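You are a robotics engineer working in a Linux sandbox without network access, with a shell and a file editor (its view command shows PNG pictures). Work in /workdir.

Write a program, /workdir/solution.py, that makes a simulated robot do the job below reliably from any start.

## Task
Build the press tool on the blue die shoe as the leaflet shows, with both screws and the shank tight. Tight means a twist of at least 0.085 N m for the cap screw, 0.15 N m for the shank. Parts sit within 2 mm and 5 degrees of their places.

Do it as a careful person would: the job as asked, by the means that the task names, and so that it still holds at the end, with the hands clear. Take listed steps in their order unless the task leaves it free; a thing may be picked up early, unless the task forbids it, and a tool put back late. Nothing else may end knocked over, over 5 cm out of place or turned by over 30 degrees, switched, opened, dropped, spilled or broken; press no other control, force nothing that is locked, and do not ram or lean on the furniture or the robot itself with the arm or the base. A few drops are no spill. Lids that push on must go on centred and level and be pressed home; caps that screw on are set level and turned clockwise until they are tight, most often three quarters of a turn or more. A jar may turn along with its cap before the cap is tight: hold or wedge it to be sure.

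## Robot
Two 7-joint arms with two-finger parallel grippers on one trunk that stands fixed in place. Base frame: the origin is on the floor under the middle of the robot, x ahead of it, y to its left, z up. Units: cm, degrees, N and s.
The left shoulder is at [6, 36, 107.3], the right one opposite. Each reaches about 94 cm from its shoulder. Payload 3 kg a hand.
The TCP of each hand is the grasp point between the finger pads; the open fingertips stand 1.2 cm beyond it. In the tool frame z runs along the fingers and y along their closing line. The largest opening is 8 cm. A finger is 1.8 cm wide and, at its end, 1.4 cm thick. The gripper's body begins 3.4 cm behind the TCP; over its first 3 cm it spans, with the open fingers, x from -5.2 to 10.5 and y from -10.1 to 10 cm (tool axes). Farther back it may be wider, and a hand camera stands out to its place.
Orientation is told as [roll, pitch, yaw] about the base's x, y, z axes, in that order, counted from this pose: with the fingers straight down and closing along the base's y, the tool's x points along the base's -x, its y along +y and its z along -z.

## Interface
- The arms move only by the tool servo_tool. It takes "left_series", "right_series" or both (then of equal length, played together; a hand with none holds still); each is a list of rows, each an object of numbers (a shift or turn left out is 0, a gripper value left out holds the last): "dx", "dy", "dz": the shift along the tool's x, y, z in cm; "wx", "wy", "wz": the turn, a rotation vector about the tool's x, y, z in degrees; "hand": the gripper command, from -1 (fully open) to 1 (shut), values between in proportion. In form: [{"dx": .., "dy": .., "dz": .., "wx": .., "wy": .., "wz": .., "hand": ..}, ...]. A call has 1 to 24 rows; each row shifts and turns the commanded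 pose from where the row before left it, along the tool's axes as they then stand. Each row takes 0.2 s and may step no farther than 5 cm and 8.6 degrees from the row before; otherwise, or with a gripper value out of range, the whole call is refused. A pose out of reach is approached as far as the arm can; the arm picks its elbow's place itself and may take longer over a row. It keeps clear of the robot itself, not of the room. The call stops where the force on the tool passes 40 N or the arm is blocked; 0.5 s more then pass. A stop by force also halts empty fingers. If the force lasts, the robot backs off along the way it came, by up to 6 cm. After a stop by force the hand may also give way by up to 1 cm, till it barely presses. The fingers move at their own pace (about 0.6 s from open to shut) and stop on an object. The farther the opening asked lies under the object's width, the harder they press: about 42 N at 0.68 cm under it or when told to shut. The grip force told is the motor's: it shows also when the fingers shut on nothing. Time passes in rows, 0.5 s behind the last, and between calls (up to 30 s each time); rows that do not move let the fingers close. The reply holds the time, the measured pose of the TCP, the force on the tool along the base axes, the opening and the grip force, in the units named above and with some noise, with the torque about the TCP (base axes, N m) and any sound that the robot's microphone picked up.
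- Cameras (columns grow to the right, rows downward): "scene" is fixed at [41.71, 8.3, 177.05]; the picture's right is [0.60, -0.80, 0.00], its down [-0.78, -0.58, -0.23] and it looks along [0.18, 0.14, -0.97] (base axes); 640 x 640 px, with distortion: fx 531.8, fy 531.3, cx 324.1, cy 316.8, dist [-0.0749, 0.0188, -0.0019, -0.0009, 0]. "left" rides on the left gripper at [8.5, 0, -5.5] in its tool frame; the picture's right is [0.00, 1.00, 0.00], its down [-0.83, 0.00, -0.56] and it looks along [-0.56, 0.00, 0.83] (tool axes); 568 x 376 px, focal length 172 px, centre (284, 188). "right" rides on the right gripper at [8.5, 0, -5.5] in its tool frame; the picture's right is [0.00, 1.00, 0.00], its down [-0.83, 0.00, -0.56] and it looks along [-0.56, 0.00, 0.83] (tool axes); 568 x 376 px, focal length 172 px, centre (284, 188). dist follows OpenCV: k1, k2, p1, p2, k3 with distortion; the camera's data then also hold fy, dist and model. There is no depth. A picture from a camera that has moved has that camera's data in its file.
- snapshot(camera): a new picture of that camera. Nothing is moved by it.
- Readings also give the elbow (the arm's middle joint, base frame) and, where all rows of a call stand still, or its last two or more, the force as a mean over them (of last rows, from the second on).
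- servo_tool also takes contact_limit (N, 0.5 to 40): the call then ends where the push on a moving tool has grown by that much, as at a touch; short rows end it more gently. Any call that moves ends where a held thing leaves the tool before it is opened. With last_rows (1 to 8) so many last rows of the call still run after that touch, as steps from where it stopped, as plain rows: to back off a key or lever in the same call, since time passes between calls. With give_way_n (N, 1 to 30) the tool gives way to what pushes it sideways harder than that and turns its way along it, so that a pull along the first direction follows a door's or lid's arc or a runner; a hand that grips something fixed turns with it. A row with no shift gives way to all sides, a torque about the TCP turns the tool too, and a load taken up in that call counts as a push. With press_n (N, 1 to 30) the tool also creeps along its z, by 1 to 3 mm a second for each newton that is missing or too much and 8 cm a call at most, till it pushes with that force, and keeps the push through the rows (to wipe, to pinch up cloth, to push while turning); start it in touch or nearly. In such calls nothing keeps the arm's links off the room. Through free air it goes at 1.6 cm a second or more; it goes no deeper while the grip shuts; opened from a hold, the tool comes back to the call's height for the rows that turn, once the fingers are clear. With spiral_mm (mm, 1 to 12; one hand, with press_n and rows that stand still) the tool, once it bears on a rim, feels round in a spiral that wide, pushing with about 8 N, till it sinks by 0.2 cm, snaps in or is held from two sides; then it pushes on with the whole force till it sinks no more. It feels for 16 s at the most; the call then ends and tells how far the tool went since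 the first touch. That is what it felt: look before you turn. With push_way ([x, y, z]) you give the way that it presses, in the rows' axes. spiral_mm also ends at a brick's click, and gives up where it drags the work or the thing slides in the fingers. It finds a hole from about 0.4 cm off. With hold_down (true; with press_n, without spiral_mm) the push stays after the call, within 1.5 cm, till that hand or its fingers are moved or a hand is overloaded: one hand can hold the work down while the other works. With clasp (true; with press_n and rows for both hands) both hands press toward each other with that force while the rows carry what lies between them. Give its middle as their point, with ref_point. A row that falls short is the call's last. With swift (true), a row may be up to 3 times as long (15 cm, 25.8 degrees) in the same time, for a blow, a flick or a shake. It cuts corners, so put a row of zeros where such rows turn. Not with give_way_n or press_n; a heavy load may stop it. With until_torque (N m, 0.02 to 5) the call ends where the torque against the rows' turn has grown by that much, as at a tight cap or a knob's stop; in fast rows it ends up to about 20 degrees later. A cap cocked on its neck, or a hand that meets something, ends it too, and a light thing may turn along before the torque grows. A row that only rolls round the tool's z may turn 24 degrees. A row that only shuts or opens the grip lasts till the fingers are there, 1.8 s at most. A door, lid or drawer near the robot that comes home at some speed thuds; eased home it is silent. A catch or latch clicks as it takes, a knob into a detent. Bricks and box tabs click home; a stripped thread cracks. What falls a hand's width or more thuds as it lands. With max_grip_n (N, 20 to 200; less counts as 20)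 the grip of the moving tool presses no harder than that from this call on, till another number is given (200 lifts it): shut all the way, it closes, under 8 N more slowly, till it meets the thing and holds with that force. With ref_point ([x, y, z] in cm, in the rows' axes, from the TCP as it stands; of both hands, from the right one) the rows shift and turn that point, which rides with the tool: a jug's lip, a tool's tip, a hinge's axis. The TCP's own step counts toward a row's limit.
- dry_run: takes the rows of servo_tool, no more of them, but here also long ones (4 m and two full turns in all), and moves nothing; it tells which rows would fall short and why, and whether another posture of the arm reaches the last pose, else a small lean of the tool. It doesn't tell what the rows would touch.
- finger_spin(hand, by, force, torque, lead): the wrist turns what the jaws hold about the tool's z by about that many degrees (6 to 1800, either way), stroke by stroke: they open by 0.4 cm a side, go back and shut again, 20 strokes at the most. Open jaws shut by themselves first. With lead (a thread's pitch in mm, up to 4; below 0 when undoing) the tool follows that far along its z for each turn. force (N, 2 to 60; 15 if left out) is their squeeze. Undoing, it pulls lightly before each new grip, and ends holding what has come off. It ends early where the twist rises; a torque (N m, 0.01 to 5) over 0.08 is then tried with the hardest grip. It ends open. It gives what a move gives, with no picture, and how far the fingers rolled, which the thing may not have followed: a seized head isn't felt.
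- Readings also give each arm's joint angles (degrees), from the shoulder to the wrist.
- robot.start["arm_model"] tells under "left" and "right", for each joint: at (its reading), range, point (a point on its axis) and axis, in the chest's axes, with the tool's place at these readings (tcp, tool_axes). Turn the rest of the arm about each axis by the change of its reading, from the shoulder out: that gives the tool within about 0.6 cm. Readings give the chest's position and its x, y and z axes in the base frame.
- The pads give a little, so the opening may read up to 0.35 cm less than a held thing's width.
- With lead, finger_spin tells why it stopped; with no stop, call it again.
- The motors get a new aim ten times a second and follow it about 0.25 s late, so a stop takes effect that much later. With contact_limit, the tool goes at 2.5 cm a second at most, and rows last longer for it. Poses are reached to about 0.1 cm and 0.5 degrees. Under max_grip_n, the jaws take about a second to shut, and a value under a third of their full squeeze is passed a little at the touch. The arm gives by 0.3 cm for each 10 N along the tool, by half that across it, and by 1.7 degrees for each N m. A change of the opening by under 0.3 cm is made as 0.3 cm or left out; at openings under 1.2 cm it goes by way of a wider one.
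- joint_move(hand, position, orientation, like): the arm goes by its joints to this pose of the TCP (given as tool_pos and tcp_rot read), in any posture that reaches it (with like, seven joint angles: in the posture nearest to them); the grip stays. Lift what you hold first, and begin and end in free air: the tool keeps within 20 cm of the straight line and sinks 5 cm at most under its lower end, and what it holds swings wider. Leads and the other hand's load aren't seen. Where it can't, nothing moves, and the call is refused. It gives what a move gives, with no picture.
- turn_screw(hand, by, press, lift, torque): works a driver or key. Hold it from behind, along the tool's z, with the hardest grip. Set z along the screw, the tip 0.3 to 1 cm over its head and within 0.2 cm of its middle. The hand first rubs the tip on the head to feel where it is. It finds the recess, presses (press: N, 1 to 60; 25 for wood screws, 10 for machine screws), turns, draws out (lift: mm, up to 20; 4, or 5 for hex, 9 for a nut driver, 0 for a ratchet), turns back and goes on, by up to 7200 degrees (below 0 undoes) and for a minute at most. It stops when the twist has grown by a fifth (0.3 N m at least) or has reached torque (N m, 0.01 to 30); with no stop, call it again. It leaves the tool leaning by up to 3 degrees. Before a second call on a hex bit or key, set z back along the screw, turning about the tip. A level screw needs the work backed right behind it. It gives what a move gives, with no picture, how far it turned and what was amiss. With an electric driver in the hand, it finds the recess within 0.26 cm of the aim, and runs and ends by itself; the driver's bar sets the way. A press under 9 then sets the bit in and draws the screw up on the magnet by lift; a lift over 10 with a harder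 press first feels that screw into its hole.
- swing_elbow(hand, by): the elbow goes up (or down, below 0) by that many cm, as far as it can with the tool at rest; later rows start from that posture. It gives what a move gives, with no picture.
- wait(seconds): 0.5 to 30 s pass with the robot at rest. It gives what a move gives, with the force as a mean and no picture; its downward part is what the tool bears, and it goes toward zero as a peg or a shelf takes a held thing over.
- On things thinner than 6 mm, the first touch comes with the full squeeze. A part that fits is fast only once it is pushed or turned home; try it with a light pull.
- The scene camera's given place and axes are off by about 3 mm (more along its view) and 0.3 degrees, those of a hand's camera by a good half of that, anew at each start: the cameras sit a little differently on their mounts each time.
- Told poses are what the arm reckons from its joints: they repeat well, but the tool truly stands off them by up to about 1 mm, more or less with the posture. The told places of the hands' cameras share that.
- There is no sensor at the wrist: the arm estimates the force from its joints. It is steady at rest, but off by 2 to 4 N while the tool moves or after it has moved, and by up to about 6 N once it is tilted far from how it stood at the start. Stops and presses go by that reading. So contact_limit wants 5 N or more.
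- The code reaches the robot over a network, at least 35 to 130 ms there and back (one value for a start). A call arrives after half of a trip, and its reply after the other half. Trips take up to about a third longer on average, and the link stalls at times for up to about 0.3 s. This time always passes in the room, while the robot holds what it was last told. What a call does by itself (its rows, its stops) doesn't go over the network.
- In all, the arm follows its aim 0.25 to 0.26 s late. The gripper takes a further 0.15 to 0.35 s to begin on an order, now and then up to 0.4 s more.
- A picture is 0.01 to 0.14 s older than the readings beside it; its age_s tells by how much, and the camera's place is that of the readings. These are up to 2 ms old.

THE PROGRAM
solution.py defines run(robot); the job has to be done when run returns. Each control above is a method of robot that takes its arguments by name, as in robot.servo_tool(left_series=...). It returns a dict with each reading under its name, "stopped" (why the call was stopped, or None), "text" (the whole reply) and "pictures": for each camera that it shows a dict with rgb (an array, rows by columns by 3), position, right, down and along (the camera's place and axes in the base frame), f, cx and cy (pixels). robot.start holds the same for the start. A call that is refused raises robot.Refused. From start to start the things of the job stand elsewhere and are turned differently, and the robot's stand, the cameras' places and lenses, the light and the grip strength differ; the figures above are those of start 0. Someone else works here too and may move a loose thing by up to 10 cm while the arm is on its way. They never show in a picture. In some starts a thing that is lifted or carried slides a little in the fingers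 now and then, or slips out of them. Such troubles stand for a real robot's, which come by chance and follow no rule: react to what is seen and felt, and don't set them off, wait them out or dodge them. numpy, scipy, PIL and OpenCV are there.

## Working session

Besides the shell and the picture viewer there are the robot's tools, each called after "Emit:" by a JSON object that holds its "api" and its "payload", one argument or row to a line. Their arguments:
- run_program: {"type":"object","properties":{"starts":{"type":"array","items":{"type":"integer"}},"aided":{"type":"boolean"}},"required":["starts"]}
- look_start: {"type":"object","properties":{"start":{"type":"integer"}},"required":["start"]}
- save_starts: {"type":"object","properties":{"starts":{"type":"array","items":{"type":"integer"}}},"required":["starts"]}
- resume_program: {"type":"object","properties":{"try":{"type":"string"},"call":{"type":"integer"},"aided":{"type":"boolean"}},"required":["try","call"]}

Start 0 reads:
time_s: 0.0
left_tool_pos: [44.74, 49.76, 100.02]
left_tcp_rot: [0.0, 0.0, 0.0]
left_contact_force: [0.0, 0.0, 0.0]
left_ft_torque: [0.0, 0.0, 0.0]
left_grip_width: 8.01
left_finger_force: 0.1
left_joint angles: [-20.4, -18.1, 0.8, 149.4, 0.3, 48.7, -19.9]
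left_elbow: [4.19, 35.2, 139.89]
right_tool_pos: [40.83, -4.13, 107.58]
right_tcp_rot: [0.0, 0.0, 0.0]
right_contact_force: [0.0, 0.0, 0.0]
right_ft_torque: [0.0, 0.0, 0.0]
right_grip_width: 8.01
right_finger_force: 0.1
right_joint angles: [36.6, -13.1, 5.5, 132.4, 1.4, 60.6, 41.3]
right_elbow: [6.19, -34.9, 139.9]
chest position: [0.01, -0.01, 107.3]
chest axes: [[1.0, 0.0, 0.0], [0.0, 1.0, 0.0], [0.0, 0.0, 1.0]]
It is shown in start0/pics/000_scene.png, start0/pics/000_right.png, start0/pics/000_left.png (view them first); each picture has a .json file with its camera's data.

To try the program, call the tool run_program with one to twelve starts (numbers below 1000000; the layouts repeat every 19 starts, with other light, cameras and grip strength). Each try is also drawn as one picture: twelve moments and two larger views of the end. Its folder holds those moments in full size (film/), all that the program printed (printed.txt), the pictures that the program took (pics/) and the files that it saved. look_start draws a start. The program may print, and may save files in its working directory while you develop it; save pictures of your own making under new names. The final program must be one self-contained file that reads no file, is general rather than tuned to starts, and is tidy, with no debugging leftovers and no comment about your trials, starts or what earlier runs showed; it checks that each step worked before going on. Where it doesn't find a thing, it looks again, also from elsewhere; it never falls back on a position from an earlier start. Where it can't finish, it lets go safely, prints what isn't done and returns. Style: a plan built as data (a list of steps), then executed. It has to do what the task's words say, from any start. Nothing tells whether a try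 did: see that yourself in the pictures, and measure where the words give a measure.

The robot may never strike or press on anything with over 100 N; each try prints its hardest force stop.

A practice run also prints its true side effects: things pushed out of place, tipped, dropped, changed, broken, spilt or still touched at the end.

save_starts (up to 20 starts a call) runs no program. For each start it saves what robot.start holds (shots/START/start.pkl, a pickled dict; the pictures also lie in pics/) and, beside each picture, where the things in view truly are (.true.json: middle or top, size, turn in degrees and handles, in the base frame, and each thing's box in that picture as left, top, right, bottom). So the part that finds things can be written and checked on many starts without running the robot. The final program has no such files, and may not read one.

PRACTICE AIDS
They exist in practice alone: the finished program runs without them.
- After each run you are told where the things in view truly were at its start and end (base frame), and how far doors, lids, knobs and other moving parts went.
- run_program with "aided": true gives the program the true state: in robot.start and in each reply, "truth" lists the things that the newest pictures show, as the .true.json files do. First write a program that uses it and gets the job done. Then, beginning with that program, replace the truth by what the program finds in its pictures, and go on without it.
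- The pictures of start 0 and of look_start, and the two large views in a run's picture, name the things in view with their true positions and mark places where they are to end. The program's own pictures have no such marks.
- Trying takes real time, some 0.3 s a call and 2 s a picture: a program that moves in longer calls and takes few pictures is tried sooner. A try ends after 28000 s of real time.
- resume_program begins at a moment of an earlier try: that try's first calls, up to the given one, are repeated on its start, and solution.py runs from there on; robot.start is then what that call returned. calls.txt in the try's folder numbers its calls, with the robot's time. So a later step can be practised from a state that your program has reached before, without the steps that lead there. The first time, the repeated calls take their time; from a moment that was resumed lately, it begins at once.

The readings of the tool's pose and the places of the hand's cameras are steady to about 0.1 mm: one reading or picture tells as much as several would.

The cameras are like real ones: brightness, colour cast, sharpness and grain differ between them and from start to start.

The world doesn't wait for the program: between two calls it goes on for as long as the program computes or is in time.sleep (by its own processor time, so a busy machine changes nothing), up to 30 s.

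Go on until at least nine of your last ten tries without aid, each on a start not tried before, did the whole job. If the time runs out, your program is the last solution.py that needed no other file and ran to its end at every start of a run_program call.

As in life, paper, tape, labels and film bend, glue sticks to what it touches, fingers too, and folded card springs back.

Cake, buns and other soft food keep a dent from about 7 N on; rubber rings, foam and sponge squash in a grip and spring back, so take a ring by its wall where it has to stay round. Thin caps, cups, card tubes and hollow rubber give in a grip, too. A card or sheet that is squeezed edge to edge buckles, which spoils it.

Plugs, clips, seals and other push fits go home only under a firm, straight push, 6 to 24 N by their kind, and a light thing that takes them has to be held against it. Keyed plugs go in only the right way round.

```bash
cd /workdir; ls -laR . | head -50; cat start0/pics/*.json; nproc; python3 -c "import cv2, scipy, numpy; print(cv2.__version__, scipy.__version__, numpy.__version__)"
```

```text
.:
total 16
drwxr-xr-x  4 agent agent 4096 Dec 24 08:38 .
drwxr-xr-x 22 root  root  4096 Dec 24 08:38 ..
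drwxr-xr-x  2 agent agent 4096 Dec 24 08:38 pics
drwxr-xr-x  3 agent agent 4096 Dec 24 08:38 start0

./pics:
total 8
drwxr-xr-x 2 agent agent 4096 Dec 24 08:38 .
drwxr-xr-x 4 agent agent 4096 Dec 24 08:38 ..

./start0:
total 12
drwxr-xr-x 3 agent agent 4096 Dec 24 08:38 .
drwxr-xr-x 4 agent agent 4096 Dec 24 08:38 ..
drwxr-xr-x 2 agent agent 4096 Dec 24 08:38 pics

./start0/pics:
total 1232
drwxr-xr-x 2 agent agent   4096 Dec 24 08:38 .
drwxr-xr-x 3 agent agent   4096 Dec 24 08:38 ..
-rw-r--r-- 1 agent agent    191 Jan  1  1970 000_left.json
-rw-r--r-- 1 agent agent 282291 Jan  1  1970 000_left.png
-rw-r--r-- 1 agent agent    194 Jan  1  1970 000_right.json
-rw-r--r-- 1 agent agent 308518 Jan  1  1970 000_right.png
-rw-r--r-- 1 agent agent    274 Jan  1  1970 000_scene.json
-rw-r--r-- 1 agent agent 645510 Jan  1  1970 000_scene.png
{"position": [36.24, 49.72, 105.56], "right": [0.0003, 1.0, 0.0013], "down": [0.8265, -0.001, 0.5629], "along": [0.5629, 0.001, -0.8265], "f": 171.8, "cx": 284.0, "cy": 188.0, "age_s": 0.017}{"position": [32.34, -4.05, 113.06], "right": [-0.0003, 1.0, 0.0014], "down": [0.8263, -0.0005, 0.5634], "along": [0.5634, 0.0014, -0.8263], "f": 171.8, "cx": 284.0, "cy": 188.0, "age_s": 0.048}{"position": [41.71, 8.3, 177.05], "right": [0.5984, -0.8012, 0.0], "down": [-0.7802, -0.5827, -0.2276], "along": [0.1824, 0.1362, -0.9738], "f": 531.8, "cx": 324.1, "cy": 316.8, "fy": 531.3, "dist": [-0.0749, 0.0188, -0.0019, -0.0009, 0], "model": "radial", "age_s": 0.084}2
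4.12.0 1.16.1 2.3.5
```

View /workdir/start0/pics/000_scene.png

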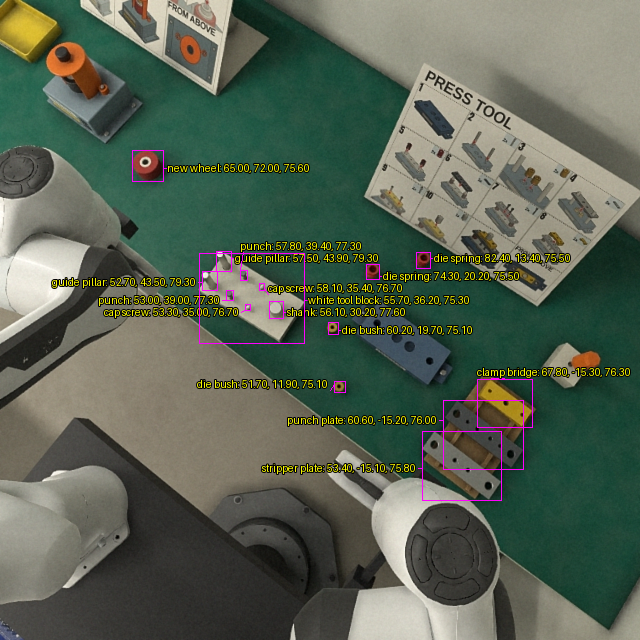

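View /workdir/start0/pics/000_right.png

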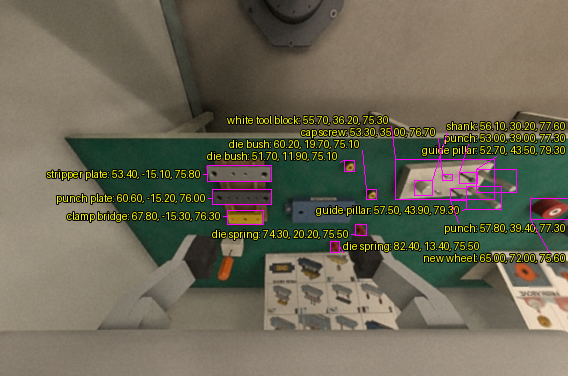

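View /workdir/start0/pics/000_left.png

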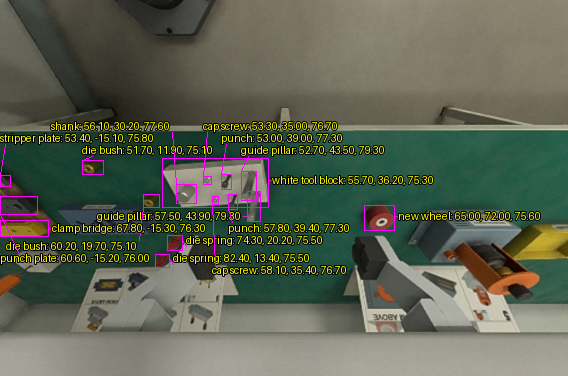

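Emit:
{"api": "save_starts", "payload": {
  "starts": [0,1,2,3,4,5,6,7,8,9,10,11,12,13,14,15,16,17,18]
}}

```text
shots/0: start.pkl, pics/000_scene.true.json, pics/000_right.true.json, pics/000_left.true.json
shots/1: start.pkl, pics/000_scene.true.json, pics/000_right.true.json, pics/000_left.true.json
shots/2: start.pkl, pics/000_scene.true.json, pics/000_right.true.json, pics/000_left.true.json
shots/3: start.pkl, pics/000_scene.true.json, pics/000_right.true.json, pics/000_left.true.json
shots/4: start.pkl, pics/000_scene.true.json, pics/000_right.true.json, pics/000_left.true.json
shots/5: start.pkl, pics/000_scene.true.json, pics/000_right.true.json, pics/000_left.true.json
shots/6: start.pkl, pics/000_scene.true.json, pics/000_right.true.json, pics/000_left.true.json
shots/7: start.pkl, pics/000_scene.true.json, pics/000_right.true.json, pics/000_left.true.json
shots/8: start.pkl, pics/000_scene.true.json, pics/000_right.true.json, pics/000_left.true.json
shots/9: start.pkl, pics/000_scene.true.json, pics/000_right.true.json, pics/000_left.true.json
shots/10: start.pkl, pics/000_scene.true.json, pics/000_right.true.json, pics/000_left.true.json
shots/11: start.pkl, pics/000_scene.true.json, pics/000_right.true.json, pics/000_left.true.json
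shots/12: start.pkl, pics/000_scene.true.json, pics/000_right.true.json, pics/000_left.true.json
shots/13: start.pkl, pics/000_scene.true.json, pics/000_right.true.json, pics/000_left.true.json
shots/14: start.pkl, pics/000_scene.true.json, pics/000_right.true.json, pics/000_left.true.json
shots/15: start.pkl, pics/000_scene.true.json, pics/000_right.true.json, pics/000_left.true.json
shots/16: start.pkl, pics/000_scene.true.json, pics/000_right.true.json, pics/000_left.true.json
shots/17: start.pkl, pics/000_scene.true.json, pics/000_right.true.json, pics/000_left.true.json
shots/18: start.pkl, pics/000_scene.true.json, pics/000_right.true.json, pics/000_left.true.json
```

```bash
cd /workdir; ls -R shots | head -40; cat shots/0/pics/*scene*.true.json
```

```text
shots:
0
1
10
11
12
13
14
15
16
17
18
2
3
4
5
6
7
8
9

shots/0:
pics
start.pkl

shots/0/pics:
000_left.json
000_left.png
000_left.true.json
000_right.json
000_right.png
000_right.true.json
000_scene.json
000_scene.png
000_scene.true.json

shots/1:
pics
start.pkl

{"time_s": 0.0, "things": [{"name": "guide pillar", "centre": [57.5, 43.9, 79.3], "size": [1.4, 1.4, 9.0], "yaw": -85.0, "tilt": 0, "foot_top_z": [74.8, 83.8], "box": [216, 251, 231, 271]}, {"name": "die bush", "centre": [51.7, 11.9, 75.1], "size": [2.0, 2.0, 2.2], "yaw": 88.0, "tilt": 0, "foot_top_z": [74.0, 76.2], "box": [334, 381, 345, 392]}, {"name": "die spring", "centre": [82.4, 13.4, 75.5], "size": [2.3, 2.3, 3.0], "yaw": 114.0, "tilt": 0, "foot_top_z": [74.0, 77.0], "box": [416, 252, 430, 268]}, {"name": "punch", "centre": [57.8, 39.4, 77.3], "size": [1.2, 1.2, 5.5], "yaw": -85.0, "tilt": 0, "foot_top_z": [74.6, 80.1], "box": [240, 270, 247, 280]}, {"name": "guide pillar", "centre": [52.7, 43.5, 79.3], "size": [1.4, 1.4, 9.0], "yaw": -85.0, "tilt":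 0, "foot_top_z": [74.8, 83.8], "box": [202, 271, 217, 290]}, {"name": "die bush", "centre": [60.2, 19.7, 75.1], "size": [2.0, 2.0, 2.2], "yaw": 7.0, "tilt": 0, "foot_top_z": [74.0, 76.2], "box": [328, 322, 338, 334]}, {"name": "die spring", "centre": [74.3, 20.2, 75.5], "size": [2.3, 2.3, 3.0], "yaw": 88.0, "tilt": 0, "foot_top_z": [74.0, 77.0], "box": [366, 264, 379, 279]}, {"name": "punch", "centre": [53.0, 39.0, 77.3], "size": [1.2, 1.2, 5.5], "yaw": -85.0, "tilt": 0, "foot_top_z": [74.6, 80.1], "box": [226, 290, 233, 300]}, {"name": "stripper plate", "centre": [53.4, -15.1, 75.8], "size": [15.2, 4.0, 0.8], "yaw": -91.0, "tilt": 0, "foot_top_z": [75.4, 76.2], "box": [422, 431, 501, 500]}, {"name": "punch plate", "centre": [60.6, -15.2, 76.0], "size": [15.2, 4.0, 1.2], "yaw": -91.0, "tilt": 0, "foot_top_z": [75.4, 76.6], "box": [443, 400, 523, 469]}, {"name": "clamp bridge", "centre": [67.8, -15.3, 76.3], "size": [9.6, 3.6, 1.8], "yaw": -91.0, "tilt": 0, "foot_top_z": [75.4, 77.2], "box": [477, 379, 532, 427]}, {"name": "cap screw", "centre": [58.1, 35.4, 76.7], "size": [1.0, 1.0, 3.1], "yaw": -85.0, "tilt": 0, "foot_top_z": [75.2, 78.3], "box": [259, 283, 264, 290]}, {"name": "cap screw", "centre": [53.3, 35.0, 76.7], "size": [1.0, 1.0, 3.1], "yaw": -85.0, "tilt": 0, "foot_top_z": [75.2, 78.3], "box": [245, 304, 250, 310]}, {"name": "shank", "centre": [56.1, 30.2, 77.6], "size": [2.5, 2.5, 3.9], "yaw": -85.0, "tilt": 0, "foot_top_z": [75.7, 79.6], "box": [269, 301, 283, 318]}, {"name": "white tool block", "centre": [55.7, 36.2, 75.3], "size": [19.0, 9.0, 2.6], "yaw": -85.0, "tilt": 0, "foot_top_z": [74.0, 76.6], "box": [199, 253, 304, 343]}, {"name": "new wheel", "centre": [65.0, 72.0, 75.6], "size": [5.4, 5.4, 3.2], "yaw": -90.0, "tilt": 0, "foot_top_z": [74.0, 77.2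], "box": [132, 150, 163, 181]}]}
```

```bash
cd /workdir; cat > /tmp/a.py <<'E'
import pickle,json,numpy as np
from PIL import Image
s=pickle.load(open('shots/0/start.pkl','rb'))
for k,v in s.items():
    if k!='pictures': print(k,':',v)
print({k:{a:(b if a!='rgb' else b.shape) for a,b in v.items()} for k,v in s['pictures'].items()})
for g in range(4):
    im=Image.new('RGB',(1920,1280))
    for j in range(6):
        i=g*6+j
        if i<19: im.paste(Image.open(f'shots/{i}/pics/000_scene.png'),((j%3)*640,(j//3)*640))
    im.save(f'/tmp/m{g}.png')
for i in range(19):
    s=pickle.load(open(f'shots/{i}/start.pkl','rb'))
    print(i,s['left_tool_pos'],s['right_tool_pos'],s['left_tcp_rot'],s['right_tcp_rot'],s['pictures']['scene']['position'],s.get('chest position'))
    T={}
    for c in ['scene']:
        for t in json.load(open(f'shots/{i}/pics/000_{c}.true.json'))['things']:
            T.setdefault(t['name'],[]).append((t['centre'],t['yaw']))
    print('   ',T)
E
python3 /tmp/a.py
```

```text
stopped : None
text : time_s: 0.0
left_tool_pos: [44.74, 49.76, 100.02]
left_tcp_rot: [0.0, 0.0, 0.0]
left_contact_force: [0.0, 0.0, 0.0]
left_ft_torque: [0.0, 0.0, 0.0]
left_grip_width: 8.01
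left_finger_force: 0.1
left_joint angles: [-20.4, -18.1, 0.8, 149.4, 0.3, 48.7, -19.9]
left_elbow: [4.19, 35.2, 139.89]
right_tool_pos: [40.83, -4.13, 107.58]
right_tcp_rot: [0.0, 0.0, 0.0]
right_contact_force: [0.0, 0.0, 0.0]
right_ft_torque: [0.0, 0.0, 0.0]
right_grip_width: 8.01
right_finger_force: 0.1
right_joint angles: [36.6, -13.1, 5.5, 132.4, 1.4, 60.6, 41.3]
right_elbow: [6.19, -34.9, 139.9]
chest position: [0.01, -0.01, 107.3]
chest axes: [[1.0, 0.0, 0.0], [0.0, 1.0, 0.0], [0.0, 0.0, 1.0]]
time_s : 0.0
left_tool_pos : [44.74, 49.76, 100.02]
left_tcp_rot : [0.0, 0.0, 0.0]
left_contact_force : [0.0, 0.0, 0.0]
left_ft_torque : [0.0, 0.0, 0.0]
left_grip_width : 8.01
left_finger_force : 0.1
left_joint angles : [-20.4, -18.1, 0.8, 149.4, 0.3, 48.7, -19.9]
left_elbow : [4.19, 35.2, 139.89]
right_tool_pos : [40.83, -4.13, 107.58]
right_tcp_rot : [0.0, 0.0, 0.0]
right_contact_force : [0.0, 0.0, 0.0]
right_ft_torque : [0.0, 0.0, 0.0]
right_grip_width : 8.01
right_finger_force : 0.1
right_joint angles : [36.6, -13.1, 5.5, 132.4, 1.4, 60.6, 41.3]
right_elbow : [6.19, -34.9, 139.9]
chest position : [0.01, -0.01, 107.3]
chest axes : [[1.0, 0.0, 0.0], [0.0, 1.0, 0.0], [0.0, 0.0, 1.0]]
arm_model : {'left': {'at': [-20.42, -18.08, 0.84, 149.42, 0.34, 48.68, -19.86], 'range': [[-164.0, 164.0], [-99.0, 99.0], [-164.0, 164.0], [6.0, 174.0], [-164.0, 164.0], [-33.0, 179.0], [-209.0, 119.0]], 'point': [[6.0, 36.0, 0.0], [6.0, 36.0, 0.0], [-3.19, 32.58, 30.04], [4.2, 35.2, 32.6], [36.46, 46.79, 13.43], [36.46, 46.79, 13.43], [44.73, 49.78, 2.72]], 'axis': [[0.0, 0.0, -1.0], [-0.3488, 0.9372, 0.0], [0.2909, 0.1083, -0.9506], [-0.3357, 0.942, 0.0046], [-0.7062, -0.2549, 0.6605], [-0.3394, 0.9406, 0.0001], [0.0004, 0.0001, 1.0]], 'slides': [False, False, False, False, False, False, False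], 'tcp': [44.73, 49.78, -7.28], 'tool_axes': [[-1.0, 0.0003, 0.0004], [0.0003, 1.0, -0.0001], [-0.0004, -0.0001, -1.0]]}, 'right': {'at': [36.64, -13.1, 5.54, 132.45, 1.44, 60.6, 41.32], 'range': [[-164.0, 164.0], [-99.0, 99.0], [-164.0, 164.0], [6.0, 174.0], [-164.0, 164.0], [-33.0, 179.0], [-209.0, 119.0]], 'point': [[6.0, -36.0, 0.0], [6.0, -36.0, 0.0], [0.25, -40.27, 30.78], [6.2, -34.86, 32.64], [34.22, -9.94, 20.97], [34.22, -9.94, 20.97], [40.83, -4.13, 10.27]], 'axis': [[0.0, 0.0, 1.0], [-0.5967, 0.8025, 0.0], [-0.1818, -0.1352, 0.974], [-0.6694, 0.7426, -0.0219], [0.6542, 0.5753, -0.4909], [-0.6603, 0.751, 0.0001], [-0.0001, 0.0, -1.0]], 'slides': [False, False, False, False, False, False, False], 'tcp': [40.83, -4.13, 0.27], 'tool_axes': [[-1.0, -0.0001, 0.0001], [-0.0001, 1.0, 0.0], [-0.0001, 0.0, -1.0]]}}
{'scene': {'position': array([ 41.71,   8.3 , 177.05]), 'right': array([ 0.5984, -0.8012,  0.    ]), 'down': array([-0.7802, -0.5827, -0.2276]), 'along': array([ 0.1824,  0.1362, -0.9738]), 'f': 531.8, 'cx': 324.1, 'cy': 316.8, 'fy': 531.3, 'dist': array([-0.0749,  0.0188, -0.0019, -0.0009,  0.    ]), 'model': 'radial', 'age_s': 0.084, 'rgb': (640, 640, 3)}, 'right': {'position': array([ 32.34,  -4.05, 113.06]), 'right': array([-3.0e-04,  1.0e+00,  1.4e-03]), 'down': array([ 8.263e-01, -5.000e-04,  5.634e-01]), 'along': array([ 0.5634,  0.0014, -0.8263]), 'f': 171.8, 'cx': 284.0, 'cy': 188.0, 'age_s': 0.048, 'rgb': (376, 568, 3)}, 'left': {'position': array([ 36.24,  49.72, 105.56]), 'right': array([3.0e-04, 1.0e+00, 1.3e-03]), 'down': array([ 0.8265, -0.001 ,  0.5629]), 'along': array([ 0.5629,  0.001 , -0.8265]), 'f': 171.8, 'cx': 284.0, 'cy': 188.0, 'age_s': 0.017, 'rgb': (376, 568, 3)}}
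0 [44.74, 49.76, 100.02] [40.83, -4.13, 107.58] [0.0, 0.0, 0.0] [0.0, 0.0, 0.0] [ 41.71   8.3  177.05] [0.01, -0.01, 107.3]
    {'guide pillar': [([57.5, 43.9, 79.3], -85.0), ([52.7, 43.5, 79.3], -85.0)], 'die bush': [([51.7, 11.9, 75.1], 88.0), ([60.2, 19.7, 75.1], 7.0)], 'die spring': [([82.4, 13.4, 75.5], 114.0), ([74.3, 20.2, 75.5], 88.0)], 'punch': [([57.8, 39.4, 77.3], -85.0), ([53.0, 39.0, 77.3], -85.0)], 'stripper plate': [([53.4, -15.1, 75.8], -91.0)], 'punch plate': [([60.6, -15.2, 76.0], -91.0)], 'clamp bridge': [([67.8, -15.3, 76.3], -91.0)], 'cap screw': [([58.1, 35.4, 76.7], -85.0), ([53.3, 35.0, 76.7], -85.0)], 'shank': [([56.1, 30.2, 77.6], -85.0)], 'white tool block': [([55.7, 36.2, 75.3], -85.0)], 'new wheel': [([65.0, 72.0, 75.6], -90.0)]}
1 [54.11, 27.62, 98.44] [65.15, -15.91, 102.46] [-0.1, 0.1, 0.0] [0.0, 0.0, 0.0] [  3.5   69.98 119.2 ] [0.0, -0.0, 107.3]
    {'guide pillar': [([66.1, 29.0, 79.3], -104.0), ([61.5, 30.2, 79.3], -104.0)], 'die bush': [([61.9, 40.3, 75.1], 64.0), ([47.6, 0.9, 75.1], 65.0)], 'die spring': [([81.5, 27.1, 75.5], -108.0), ([51.7, 9.4, 75.5], -118.0)], 'punch': [([65.0, 24.6, 77.3], -104.0), ([60.4, 25.8, 77.3], -104.0)], 'stripper plate': [([48.8, -33.4, 75.8], -84.0)], 'punch plate': [([56.0, -32.6, 76.0], -84.0)], 'clamp bridge': [([63.1, -31.9, 76.3], -84.0)], 'cap screw': [([64.0, 20.7, 76.7], -104.0), ([59.4, 21.9, 76.7], -104.0)], 'shank': [([60.5, 16.5, 77.6], -104.0)], 'hex driver': [([68.8, -16.2, 80.9], -128.0)], 'white tool block': [([61.9, 22.3, 75.3], -104.0)]}
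2 [38.01, 63.11, 100.07] [52.84, -20.5, 103.4] [-0.1, 0.1, 0.0] [0.0, 0.0, 0.0] [ 41.37  16.66 195.43] [-0.0, -0.01, 107.3]
    {'guide pillar': [([73.9, 20.8, 79.3], -84.0), ([69.2, 20.3, 79.3], -84.0)], 'die bush': [([82.3, 20.9, 75.1], -146.0), ([62.9, -7.8, 75.1], -120.0)], 'die spring': [([84.7, -5.3, 75.5], -151.0), ([84.7, -20.7, 75.5], 178.0)], 'punch': [([74.4, 16.4, 77.3], -84.0), ([69.6, 15.8, 77.3], -84.0)], 'stripper plate': [([59.1, -36.8, 75.8], -84.0)], 'punch plate': [([66.3, -36.0, 76.0], -84.0)], 'clamp bridge': [([73.5, -35.3, 76.3], -84.0)], 'cap screw': [([74.8, 12.4, 76.7], -84.0), ([70.1, 11.9, 76.7], -84.0)], 'shank': [([73.0, 7.2, 77.6], -84.0)], 'wooden rest': [([66.3, -36.0, 74.7], -84.0)], 'wheel guard': [([75.0, 73.0, 85.6], -90.0)]}
3 [58.22, 29.83, 100.82] [50.48, -13.93, 102.58] [0.0, 0.1, -0.1] [0.0, 0.0, 0.0] [ 44.1  -20.84 176.24] [-0.02, -0.01, 107.31]
    {'guide pillar': [([57.2, 28.9, 79.3], -118.0), ([52.9, 31.2, 79.3], -118.0)], 'die bush': [([64.7, 47.9, 75.1], -113.0), ([72.1, 21.9, 75.1], -126.0)], 'die spring': [([73.3, 8.1, 75.5], 178.0), ([73.1, -4.6, 75.5], -126.0)], 'punch': [([55.0, 24.9, 77.3], -118.0), ([50.8, 27.2, 77.3], -118.0)], 'stripper plate': [([48.8, -25.3, 75.8], -68.0)], 'punch plate': [([55.4, -22.6, 76.0], -68.0)], 'clamp bridge': [([62.1, -19.9, 76.3], -68.0)], 'cap screw': [([53.1, 21.4, 76.7], -118.0), ([48.9, 23.7, 76.7], -118.0)], 'shank': [([48.6, 18.2, 77.6], -118.0)], 'white tool block': [([51.5, 23.4, 75.3], -118.0)], 'wooden rest': [([55.4, -22.6, 74.7], -68.0)]}
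4 [46.45, 22.25, 108.48] [62.94, -21.99, 105.98] [0.0, 0.1, 0.0] [0.0, 0.0, 0.0] [ 54.38  56.21 158.83] [0.01, 0.0, 107.3]
    {'guide pillar': [([56.9, 23.2, 79.3], -80.0), ([52.1, 22.4, 79.3], -80.0)], 'die bush': [([77.5, 27.1, 75.1], -74.0), ([53.6, -15.6, 75.1], 5.0)], 'die spring': [([48.8, -8.2, 75.5], 117.0), ([68.9, 15.6, 75.5], -125.0)], 'punch': [([57.6, 18.8, 77.3], -80.0), ([52.9, 18.0, 77.3], -80.0)], 'stripper plate': [([56.1, -33.9, 75.8], -80.0)], 'punch plate': [([63.2, -32.7, 76.0], -80.0)], 'clamp bridge': [([70.3, -31.5, 76.3], -80.0)], 'cap screw': [([58.3, 14.9, 76.7], -80.0), ([53.5, 14.1, 76.7], -80.0)], 'shank': [([56.7, 9.5, 77.6], -80.0)], 'wooden rest': [([63.2, -32.7, 74.7], -80.0)], 'hex driver': [([73.2, -47.1, 80.9], -76.0)]}
5 [55.26, 39.57, 100.8] [40.61, -6.13, 107.29] [0.0, 0.0, 0.0] [0.0, 0.0, 0.0] [ 51.91  11.14 173.49] [-0.0, 0.01, 107.31]
    {'guide pillar': [([65.5, 29.1, 79.3], -103.0), ([60.8, 30.2, 79.3], -103.0)], 'die bush': [([61.5, 5.3, 75.1], -152.0), ([57.9, 0.0, 75.1], -81.0)], 'die spring': [([73.7, 21.7, 75.5], 176.0), ([88.5, 13.6, 75.5], 107.0)], 'punch': [([64.5, 24.7, 77.3], -103.0), ([59.8, 25.8, 77.3], -103.0)], 'stripper plate': [([61.3, -13.4, 75.8], -116.0)], 'punch plate': [([67.8, -16.6, 76.0], -116.0)], 'clamp bridge': [([74.3, -19.7, 76.3], -116.0)], 'cap screw': [([63.6, 20.8, 76.7], -103.0), ([58.9, 21.9, 76.7], -103.0)], 'shank': [([60.1, 16.5, 77.6], -103.0)], 'white tool block': [([61.4, 22.3, 75.3], -103.0)], 'new wheel': [([70.0, 72.0, 75.6], -90.0)]}
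6 [59.02, 36.89, 104.84] [50.47, -17.46, 104.16] [0.0, 0.0, 0.0] [0.0, 0.0, 0.0] [ 39.92 -11.04 180.83] [-0.0, 0.0, 107.3]
    {'guide pillar': [([54.3, 24.7, 79.3], -89.0), ([49.5, 24.6, 79.3], -89.0)], 'die bush': [([69.7, -3.1, 75.1], -24.0), ([72.3, -15.1, 75.1], 129.0)], 'die spring': [([55.5, 4.1, 75.5], -103.0), ([67.3, 24.3, 75.5], 25.0)], 'punch': [([54.4, 20.2, 77.3], -89.0), ([49.6, 20.1, 77.3], -89.0)], 'stripper plate': [([48.2, -33.1, 75.8], -108.0)], 'punch plate': [([55.1, -35.4, 76.0], -108.0)], 'clamp bridge': [([61.9, -37.6, 76.3], -108.0)], 'cap screw': [([54.5, 16.2, 76.7], -89.0), ([49.7, 16.1, 76.7], -89.0)], 'shank': [([52.2, 11.2, 77.6], -89.0)], 'new wheel': [([60.0, 52.0, 75.6], -90.0)], 'wooden rest': [([55.1, -35.4, 74.7], -108.0)]}
7 [41.95, 33.13, 108.61] [52.86, -16.37, 98.78] [-0.1, 0.0, 0.0] [0.0, 0.0, 0.0] [ 34.31   8.38 171.88] [-0.0, 0.0, 107.3]
    {'guide pillar': [([56.2, 31.6, 79.3], -115.0), ([51.9, 33.7, 79.3], -115.0)], 'die bush': [([52.9, 10.0, 75.1], 76.0), ([54.3, 1.1, 75.1], -19.0)], 'die spring': [([69.8, 6.6, 75.5], 34.0), ([49.5, -1.9, 75.5], 17.0)], 'punch': [([54.3, 27.6, 77.3], -115.0), ([49.9, 29.6, 77.3], -115.0)], 'stripper plate': [([48.1, -18.4, 75.8], -108.0)], 'punch plate': [([54.9, -20.6, 76.0], -108.0)], 'clamp bridge': [([61.7, -22.9, 76.3], -108.0)], 'cap screw': [([52.6, 24.0, 76.7], -115.0), ([48.2, 26.0, 76.7], -115.0)], 'shank': [([48.3, 20.4, 77.6], -115.0)], 'wooden rest': [([54.9, -20.6, 74.7], -108.0)], 'hex driver': [([83.2, -24.4, 80.9], -108.0)]}
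8 [53.09, 34.55, 108.54] [60.17, -19.63, 109.04] [0.0, 0.1, 0.0] [0.0, 0.0, 0.0] [ 28.81  10.68 180.91] [-0.01, 0.0, 107.3]
    {'guide pillar': [([54.7, 20.8, 79.3], -109.0), ([50.2, 22.4, 79.3], -109.0)], 'die bush': [([60.0, 19.6, 75.1], -100.0), ([65.0, 32.3, 75.1], -153.0)], 'die spring': [([51.5, 37.3, 75.5], -32.0), ([42.8, 30.3, 75.5], -42.0)], 'punch': [([53.2, 16.6, 77.3], -109.0), ([48.7, 18.2, 77.3], -109.0)], 'stripper plate': [([51.8, -26.4, 75.8], -101.0)], 'punch plate': [([58.9, -27.9, 76.0], -101.0)], 'clamp bridge': [([66.0, -29.3, 76.3], -101.0)], 'cap screw': [([51.9, 12.8, 76.7], -109.0), ([47.4, 14.4, 76.7], -109.0)], 'shank': [([48.0, 8.9, 77.6], -109.0)], 'hex driver': [([74.5, -11.8, 80.9], -63.0)], 'wooden rest': [([58.9, -27.9, 74.7], -101.0)]}
9 [55.39, 23.66, 100.21] [47.47, -25.52, 102.44] [0.0, 0.1, 0.0] [0.2, 0.1, -0.1] [ 35.82  75.53 109.53] [0.0, -0.0, 107.29]
    {'guide pillar': [([54.9, 16.7, 79.3], -87.0), ([50.1, 16.5, 79.3], -87.0)], 'die bush': [([55.4, -7.7, 75.1], -20.0), ([75.1, -3.1, 75.1], 143.0)], 'die spring': [([60.6, 30.5, 75.5], -170.0), ([62.0, 2.6, 75.5], -152.0)], 'punch': [([55.2, 12.2, 77.3], -87.0), ([50.4, 12.0, 77.3], -87.0)], 'stripper plate': [([52.6, -42.4, 75.8], -83.0)], 'punch plate': [([59.7, -41.5, 76.0], -83.0)], 'clamp bridge': [([66.9, -40.6, 76.3], -83.0)], 'cap screw': [([55.4, 8.3, 76.7], -87.0), ([50.6, 8.0, 76.7], -87.0)], 'shank': [([53.3, 3.1, 77.6], -87.0)], 'white tool block': [([52.9, 9.1, 75.3], -87.0)], 'wooden rest': [([59.7, -41.5, 74.7], -83.0)]}
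10 [52.75, 23.43, 101.06] [59.39, -20.69, 105.27] [0.0, 0.0, 0.0] [0.1, 0.0, 0.1] [ 55.5   11.92 173.45] [-0.02, 0.01, 107.29]
    {'guide pillar': [([76.3, 28.8, 79.3], -121.0), ([72.2, 31.3, 79.3], -121.0)], 'die bush': [([87.1, -14.8, 75.1], -84.0), ([70.6, 6.4, 75.1], -142.0)], 'die spring': [([79.7, 7.8, 75.5], -120.0), ([61.4, 0.3, 75.5], 16.0)], 'punch': [([74.0, 24.9, 77.3], -121.0), ([69.9, 27.4, 77.3], -121.0)], 'stripper plate': [([61.2, -27.5, 75.8], -93.0)], 'punch plate': [([68.4, -27.9, 76.0], -93.0)], 'clamp bridge': [([75.6, -28.3, 76.3], -93.0)], 'cap screw': [([71.9, 21.5, 76.7], -121.0), ([67.8, 24.0, 76.7], -121.0)], 'shank': [([67.3, 18.5, 77.6], -121.0)], 'white tool block': [([70.4, 23.6, 75.3], -121.0)], 'wooden rest': [([68.4, -27.9, 74.7], -93.0)]}
11 [41.13, 37.75, 104.1] [61.15, -11.66, 108.59] [0.0, 0.1, 0.0] [0.0, 0.1, 0.0] [ 35.02  16.1  173.78] [0.02, 0.01, 107.31]
    {'guide pillar': [([69.5, 39.9, 79.3], -74.0), ([64.9, 38.5, 79.3], -74.0)], 'die bush': [([75.2, -4.7, 75.1], -127.0), ([54.2, 16.8, 75.1], -138.0)], 'die spring': [([49.1, 8.8, 75.5], 61.0), ([49.7, 32.1, 75.5], 51.0)], 'punch': [([70.7, 35.5, 77.3], -74.0), ([66.1, 34.2, 77.3], -74.0)], 'stripper plate': [([52.3, -18.7, 75.8], -100.0)], 'punch plate': [([59.4, -19.9, 76.0], -100.0)], 'clamp bridge': [([66.5, -21.2, 76.3], -100.0)], 'cap screw': [([71.9, 31.7, 76.7], -74.0), ([67.3, 30.4, 76.7], -74.0)], 'shank': [([71.0, 26.2, 77.6], -74.0)], 'hex driver': [([80.4, -22.5, 80.9], -59.0)], 'wooden rest': [([59.4, -19.9, 74.7], -100.0)]}
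12 [52.59, 45.42, 101.78] [40.55, -6.44, 107.83] [0.0, 0.0, 0.0] [0.0, 0.0, 0.0] [ 36.14   9.77 176.54] [0.01, 0.0, 107.31]
    {'guide pillar': [([73.2, 40.9, 79.3], -108.0), ([68.7, 42.4, 79.3], -108.0)], 'die bush': [([54.9, 11.6, 75.1], -100.0), ([82.3, -2.4, 75.1], -123.0)], 'die spring': [([80.7, 9.3, 75.5], 126.0), ([65.4, 21.0, 75.5], 25.0)], 'punch': [([71.8, 36.6, 77.3], -108.0), ([67.3, 38.1, 77.3], -108.0)], 'stripper plate': [([59.1, -14.3, 75.8], -90.0)], 'punch plate': [([66.3, -14.2, 76.0], -90.0)], 'clamp bridge': [([73.5, -14.2, 76.3], -90.0)], 'cap screw': [([70.6, 32.8, 76.7], -108.0), ([66.0, 34.3, 76.7], -108.0)], 'shank': [([66.8, 28.8, 77.6], -108.0)], 'white tool block': [([68.6, 34.5, 75.3], -108.0)], 'new wheel': [([70.0, 72.0, 75.6], -90.0)]}
13 [57.58, 28.3, 100.58] [55.52, -24.19, 108.15] [0.0, 0.0, 0.0] [0.1, 0.0, -0.2] [ 56.42  -3.34 180.01] [0.01, -0.01, 107.3]
    {'guide pillar': [([82.2, 31.5, 79.3], -89.0), ([77.4, 31.4, 79.3], -89.0)], 'die bush': [([90.9, 20.9, 75.1], -96.0), ([69.3, 2.6, 75.1], -149.0)], 'die spring': [([82.8, 37.4, 75.5], 61.0), ([68.4, -14.7, 75.5], 6.0)], 'punch': [([82.3, 27.0, 77.3], -89.0), ([77.5, 26.9, 77.3], -89.0)], 'stripper plate': [([65.9, -30.7, 75.8], -104.0)], 'punch plate': [([72.9, -32.5, 76.0], -104.0)], 'clamp bridge': [([79.9, -34.3, 76.3], -104.0)], 'cap screw': [([82.3, 23.0, 76.7], -89.0), ([77.5, 22.9, 76.7], -89.0)], 'shank': [([80.0, 18.0, 77.6], -89.0)], 'white tool block': [([79.9, 24.0, 75.3], -89.0)], 'wooden rest': [([72.9, -32.5, 74.7], -104.0)]}
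14 [41.82, 32.23, 101.06] [57.0, -10.08, 102.95] [0.0, -0.1, -0.1] [0.0, -0.1, 0.0] [ 56.25  -7.27 175.76] [0.0, 0.0, 107.3]
    {'guide pillar': [([78.0, 39.6, 79.3], -99.0), ([73.3, 40.4, 79.3], -99.0)], 'die bush': [([68.5, 1.4, 75.1], 61.0), ([85.9, 0.0, 75.1], -60.0)], 'die spring': [([89.8, 23.7, 75.5], 80.0), ([66.7, -3.7, 75.5], -1.0)], 'punch': [([77.3, 35.2, 77.3], -99.0), ([72.6, 35.9, 77.3], -99.0)], 'stripper plate': [([66.8, -21.4, 75.8], -61.0)], 'punch plate': [([73.1, -17.9, 76.0], -61.0)], 'clamp bridge': [([79.3, -14.4, 76.3], -61.0)], 'cap screw': [([76.7, 31.2, 76.7], -99.0), ([72.0, 32.0, 76.7], -99.0)], 'shank': [([73.6, 26.7, 77.6], -99.0)], 'wooden rest': [([73.1, -17.9, 74.7], -61.0)], 'hex driver': [([90.6, -20.3, 80.9], -68.0)]}
15 [50.28, 28.58, 100.39] [63.5, -19.01, 98.79] [0.0, 0.0, 0.0] [0.0, 0.0, -0.1] [ 32.58   7.98 173.47] [0.01, 0.01, 107.29]
    {'guide pillar': [([51.0, 23.5, 79.3], -89.0), ([46.2, 23.4, 79.3], -89.0)], 'die bush': [([77.0, -2.9, 75.1], 8.0), ([73.1, 3.8, 75.1], 91.0)], 'die spring': [([76.1, 13.7, 75.5], -78.0), ([61.0, 3.8, 75.5], 106.0)], 'punch': [([51.1, 19.0, 77.3], -89.0), ([46.3, 18.9, 77.3], -89.0)], 'stripper plate': [([47.6, -30.2, 75.8], -82.0)], 'punch plate': [([54.7, -29.2, 76.0], -82.0)], 'clamp bridge': [([61.8, -28.2, 76.3], -82.0)], 'cap screw': [([51.2, 15.0, 76.7], -89.0), ([46.4, 14.9, 76.7], -89.0)], 'shank': [([48.9, 10.0, 77.6], -89.0)], 'wooden rest': [([54.7, -29.2, 74.7], -82.0)], 'white tool block': [([48.8, 16.0, 75.3], -89.0)]}
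16 [53.71, 32.22, 105.16] [56.23, -10.89, 108.97] [-0.1, 0.0, -0.1] [0.0, 0.0, 0.1] [ 20.82 -12.   204.49] [-0.01, -0.01, 107.31]
    {'guide pillar': [([66.2, 32.6, 79.3], -93.0), ([61.4, 32.8, 79.3], -93.0)], 'die bush': [([80.7, 8.7, 75.1], -176.0), ([57.0, 10.6, 75.1], -156.0)], 'die spring': [([82.4, 13.4, 75.5], 145.0), ([74.3, 30.4, 75.5], 111.0)], 'punch': [([66.0, 28.1, 77.3], -93.0), ([61.2, 28.3, 77.3], -93.0)], 'stripper plate': [([61.6, -21.8, 75.8], -78.0)], 'punch plate': [([68.7, -20.2, 76.0], -78.0)], 'clamp bridge': [([75.7, -18.7, 76.3], -78.0)], 'cap screw': [([65.8, 24.1, 76.7], -93.0), ([61.0, 24.3, 76.7], -93.0)], 'shank': [([63.2, 19.2, 77.6], -93.0)], 'white tool block': [([63.4, 25.2, 75.3], -93.0)], 'wooden rest': [([68.7, -20.2, 74.7], -78.0)]}
17 [43.12, 37.15, 103.21] [63.76, 1.06, 104.56] [0.1, 0.0, -0.1] [0.0, 0.0, 0.0] [ 10.3   78.93 114.57] [0.01, -0.0, 107.31]
    {'guide pillar': [([60.4, 40.9, 79.3], -100.0), ([55.7, 41.7, 79.3], -100.0)], 'die bush': [([64.4, 11.9, 75.1], -177.0), ([68.6, 6.6, 75.1], 154.0)], 'die spring': [([63.8, 3.1, 75.5], -15.0), ([43.2, 19.2, 75.5], -35.0)], 'punch': [([59.6, 36.5, 77.3], -100.0), ([54.9, 37.3, 77.3], -100.0)], 'stripper plate': [([46.1, -13.7, 75.8], -102.0)], 'punch plate': [([53.1, -15.2, 76.0], -102.0)], 'clamp bridge': [([60.2, -16.6, 76.3], -102.0)], 'cap screw': [([58.9, 32.5, 76.7], -100.0), ([54.2, 33.4, 76.7], -100.0)], 'shank': [([55.7, 28.0, 77.6], -100.0)], 'white tool block': [([56.7, 33.9, 75.3], -100.0)], 'hex driver': [([73.6, -21.5, 80.9], -81.0)]}
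18 [55.27, 30.09, 101.7] [62.99, -28.26, 99.22] [0.0, 0.0, -0.1] [0.0, 0.0, 0.0] [ 51.32  -1.71 177.12] [-0.0, -0.01, 107.29]
    {'guide pillar': [([64.2, 24.7, 79.3], -101.0), ([59.5, 25.7, 79.3], -101.0)], 'die bush': [([79.3, 4.9, 75.1], -60.0), ([78.0, 23.2, 75.1], -120.0)], 'die spring': [([82.3, -9.5, 75.5], 44.0), ([77.8, -2.8, 75.5], -82.0)], 'punch': [([63.3, 20.3, 77.3], -101.0), ([58.6, 21.2, 77.3], -101.0)], 'stripper plate': [([59.7, -34.5, 75.8], -86.0)], 'punch plate': [([66.9, -34.0, 76.0], -86.0)], 'clamp bridge': [([74.1, -33.5, 76.3], -86.0)], 'cap screw': [([62.6, 16.4, 76.7], -101.0), ([57.9, 17.3, 76.7], -101.0)], 'shank': [([59.3, 11.9, 77.6], -101.0)], 'hex driver': [([83.7, -28.5, 80.9], -84.0)], 'wooden rest': [([66.9, -34.0, 74.7], -86.0)]}
```

View /tmp/m0.png

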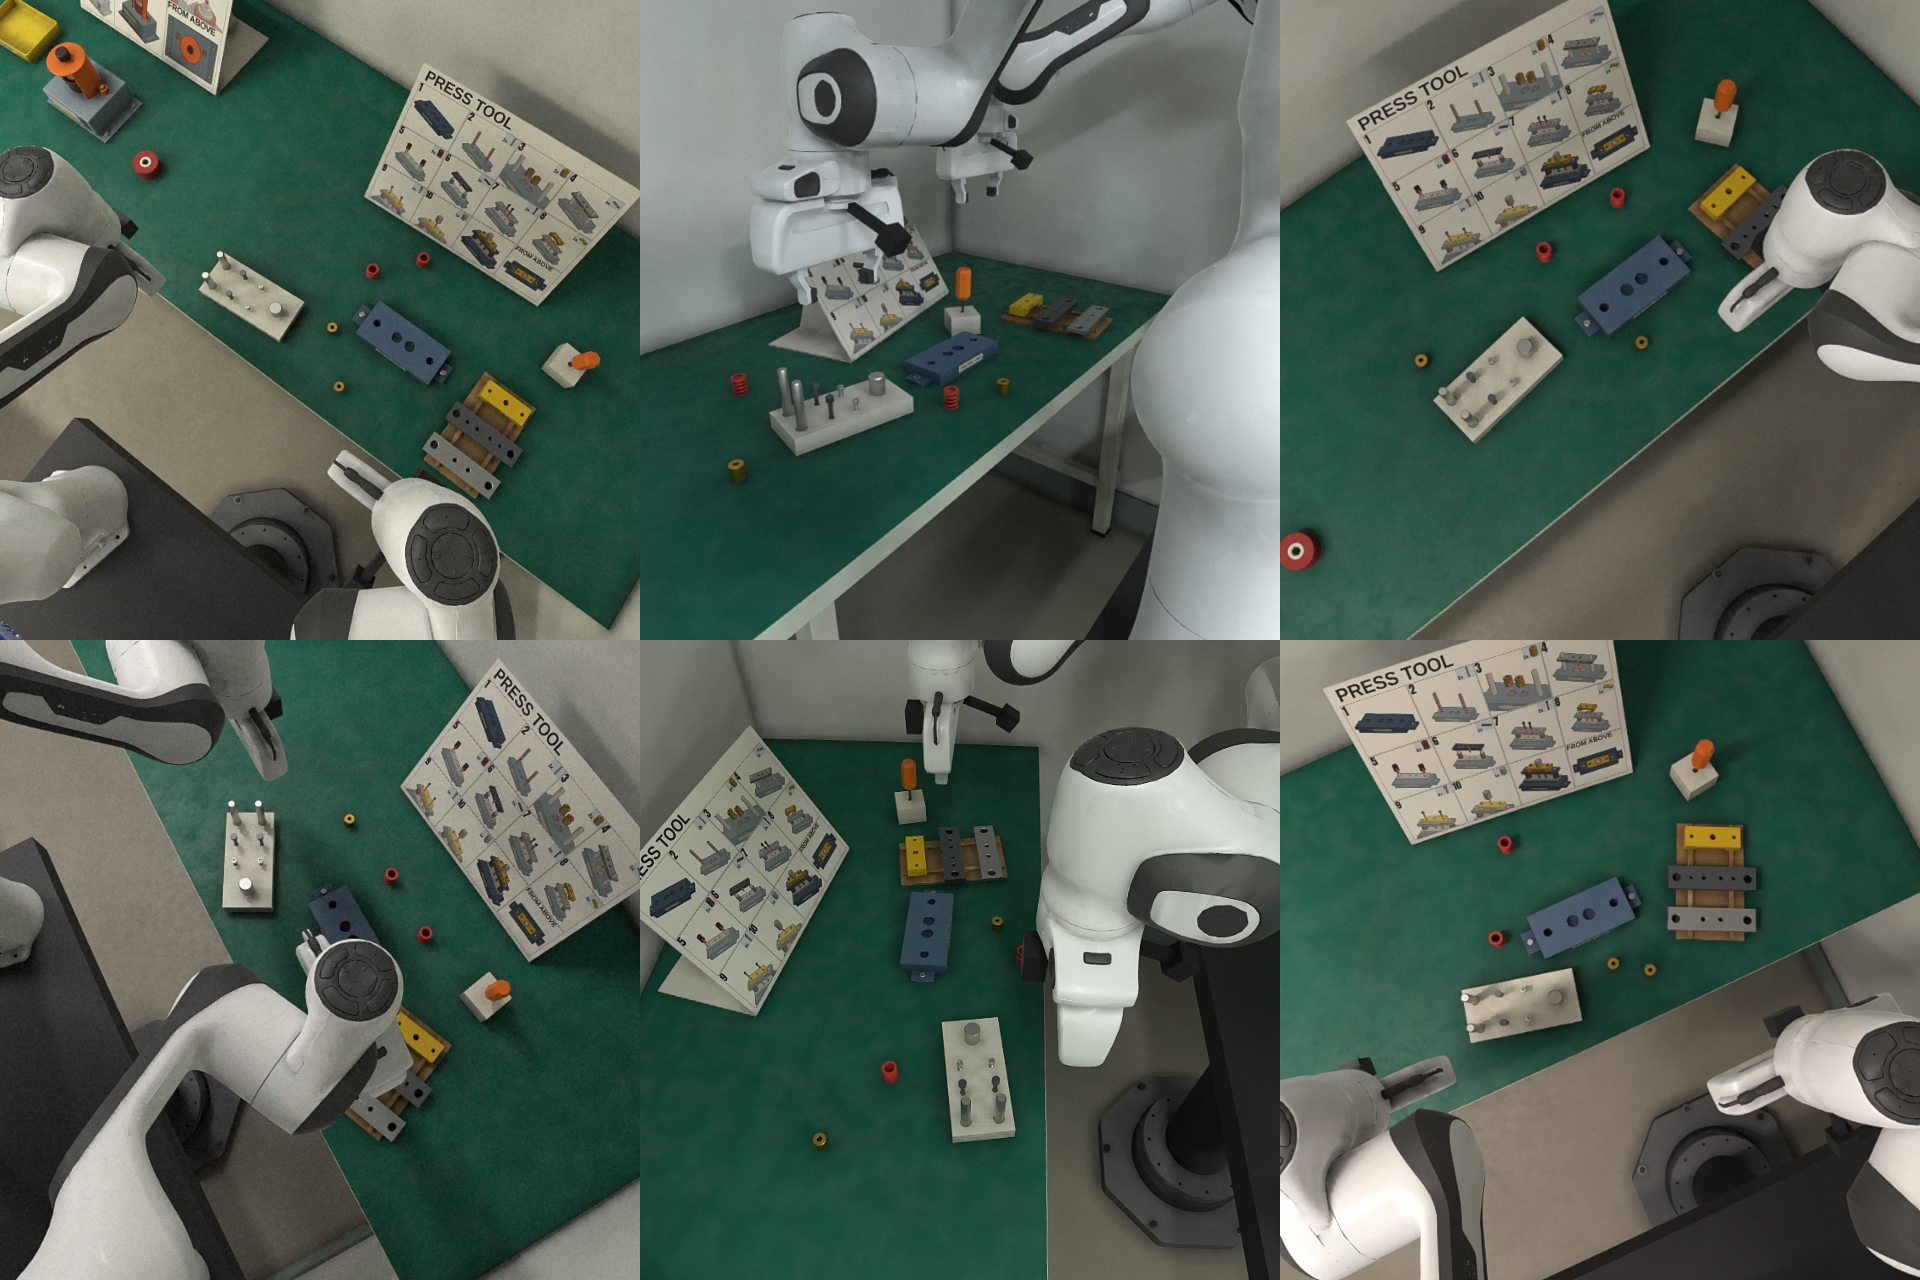

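```bash
cd /workdir; cat > /tmp/a.py <<'E'
from PIL import Image
im=Image.new('RGB',(2000,1200))
for j,i in enumerate(range(6,19)):
    im.paste(Image.open(f'shots/{i}/pics/000_scene.png').resize((400,400),Image.LANCZOS),((j%5)*400,(j//5)*400))
im.save('/tmp/m.png')
E
python3 /tmp/a.py; cat shots/*/pics/*.true.json | python3 -c "
import sys,re,json
txt=sys.stdin.read()
d=json.JSONDecoder();i=0;S={}
while i<len(txt):
    o,i=d.raw_decode(txt,i)
    while i<len(txt) and txt[i].isspace(): i+=1
    for t in o['things']: S.setdefault(t['name'],set()).add((tuple(t['size']),tuple(t.get('foot_top_z',[])),tuple(k for k in t.keys() if k not in ('name','size','centre','yaw','tilt','box','foot_top_z'))))
for k,v in S.items(): print(k,v)
"
```

```text
guide pillar {((1.4, 1.4, 9.0), (74.8, 83.8), ())}
die bush {((2.0, 2.0, 2.2), (74.0, 76.2), ())}
die spring {((2.3, 2.3, 3.0), (74.0, 77.0), ())}
punch {((1.2, 1.2, 5.5), (74.6, 80.1), ())}
stripper plate {((15.2, 4.0, 0.8), (75.4, 76.2), ())}
punch plate {((15.2, 4.0, 1.2), (75.4, 76.6), ())}
clamp bridge {((9.6, 3.6, 1.8), (75.4, 77.2), ())}
cap screw {((1.0, 1.0, 3.1), (75.2, 78.3), ())}
shank {((2.5, 2.5, 3.9), (75.7, 79.6), ())}
white tool block {((19.0, 9.0, 2.6), (74.0, 76.6), ())}
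new wheel {((5.4, 5.4, 3.2), (74.0, 77.2), ())}
hex driver {((3.0, 3.0, 12.6), (74.5, 87.3), ())}
wooden rest {((12.0, 21.0, 1.4), (74.0, 75.4), ())}
wheel guard {((11.8, 7.8, 10.5), (80.4, 90.9), ())}
```

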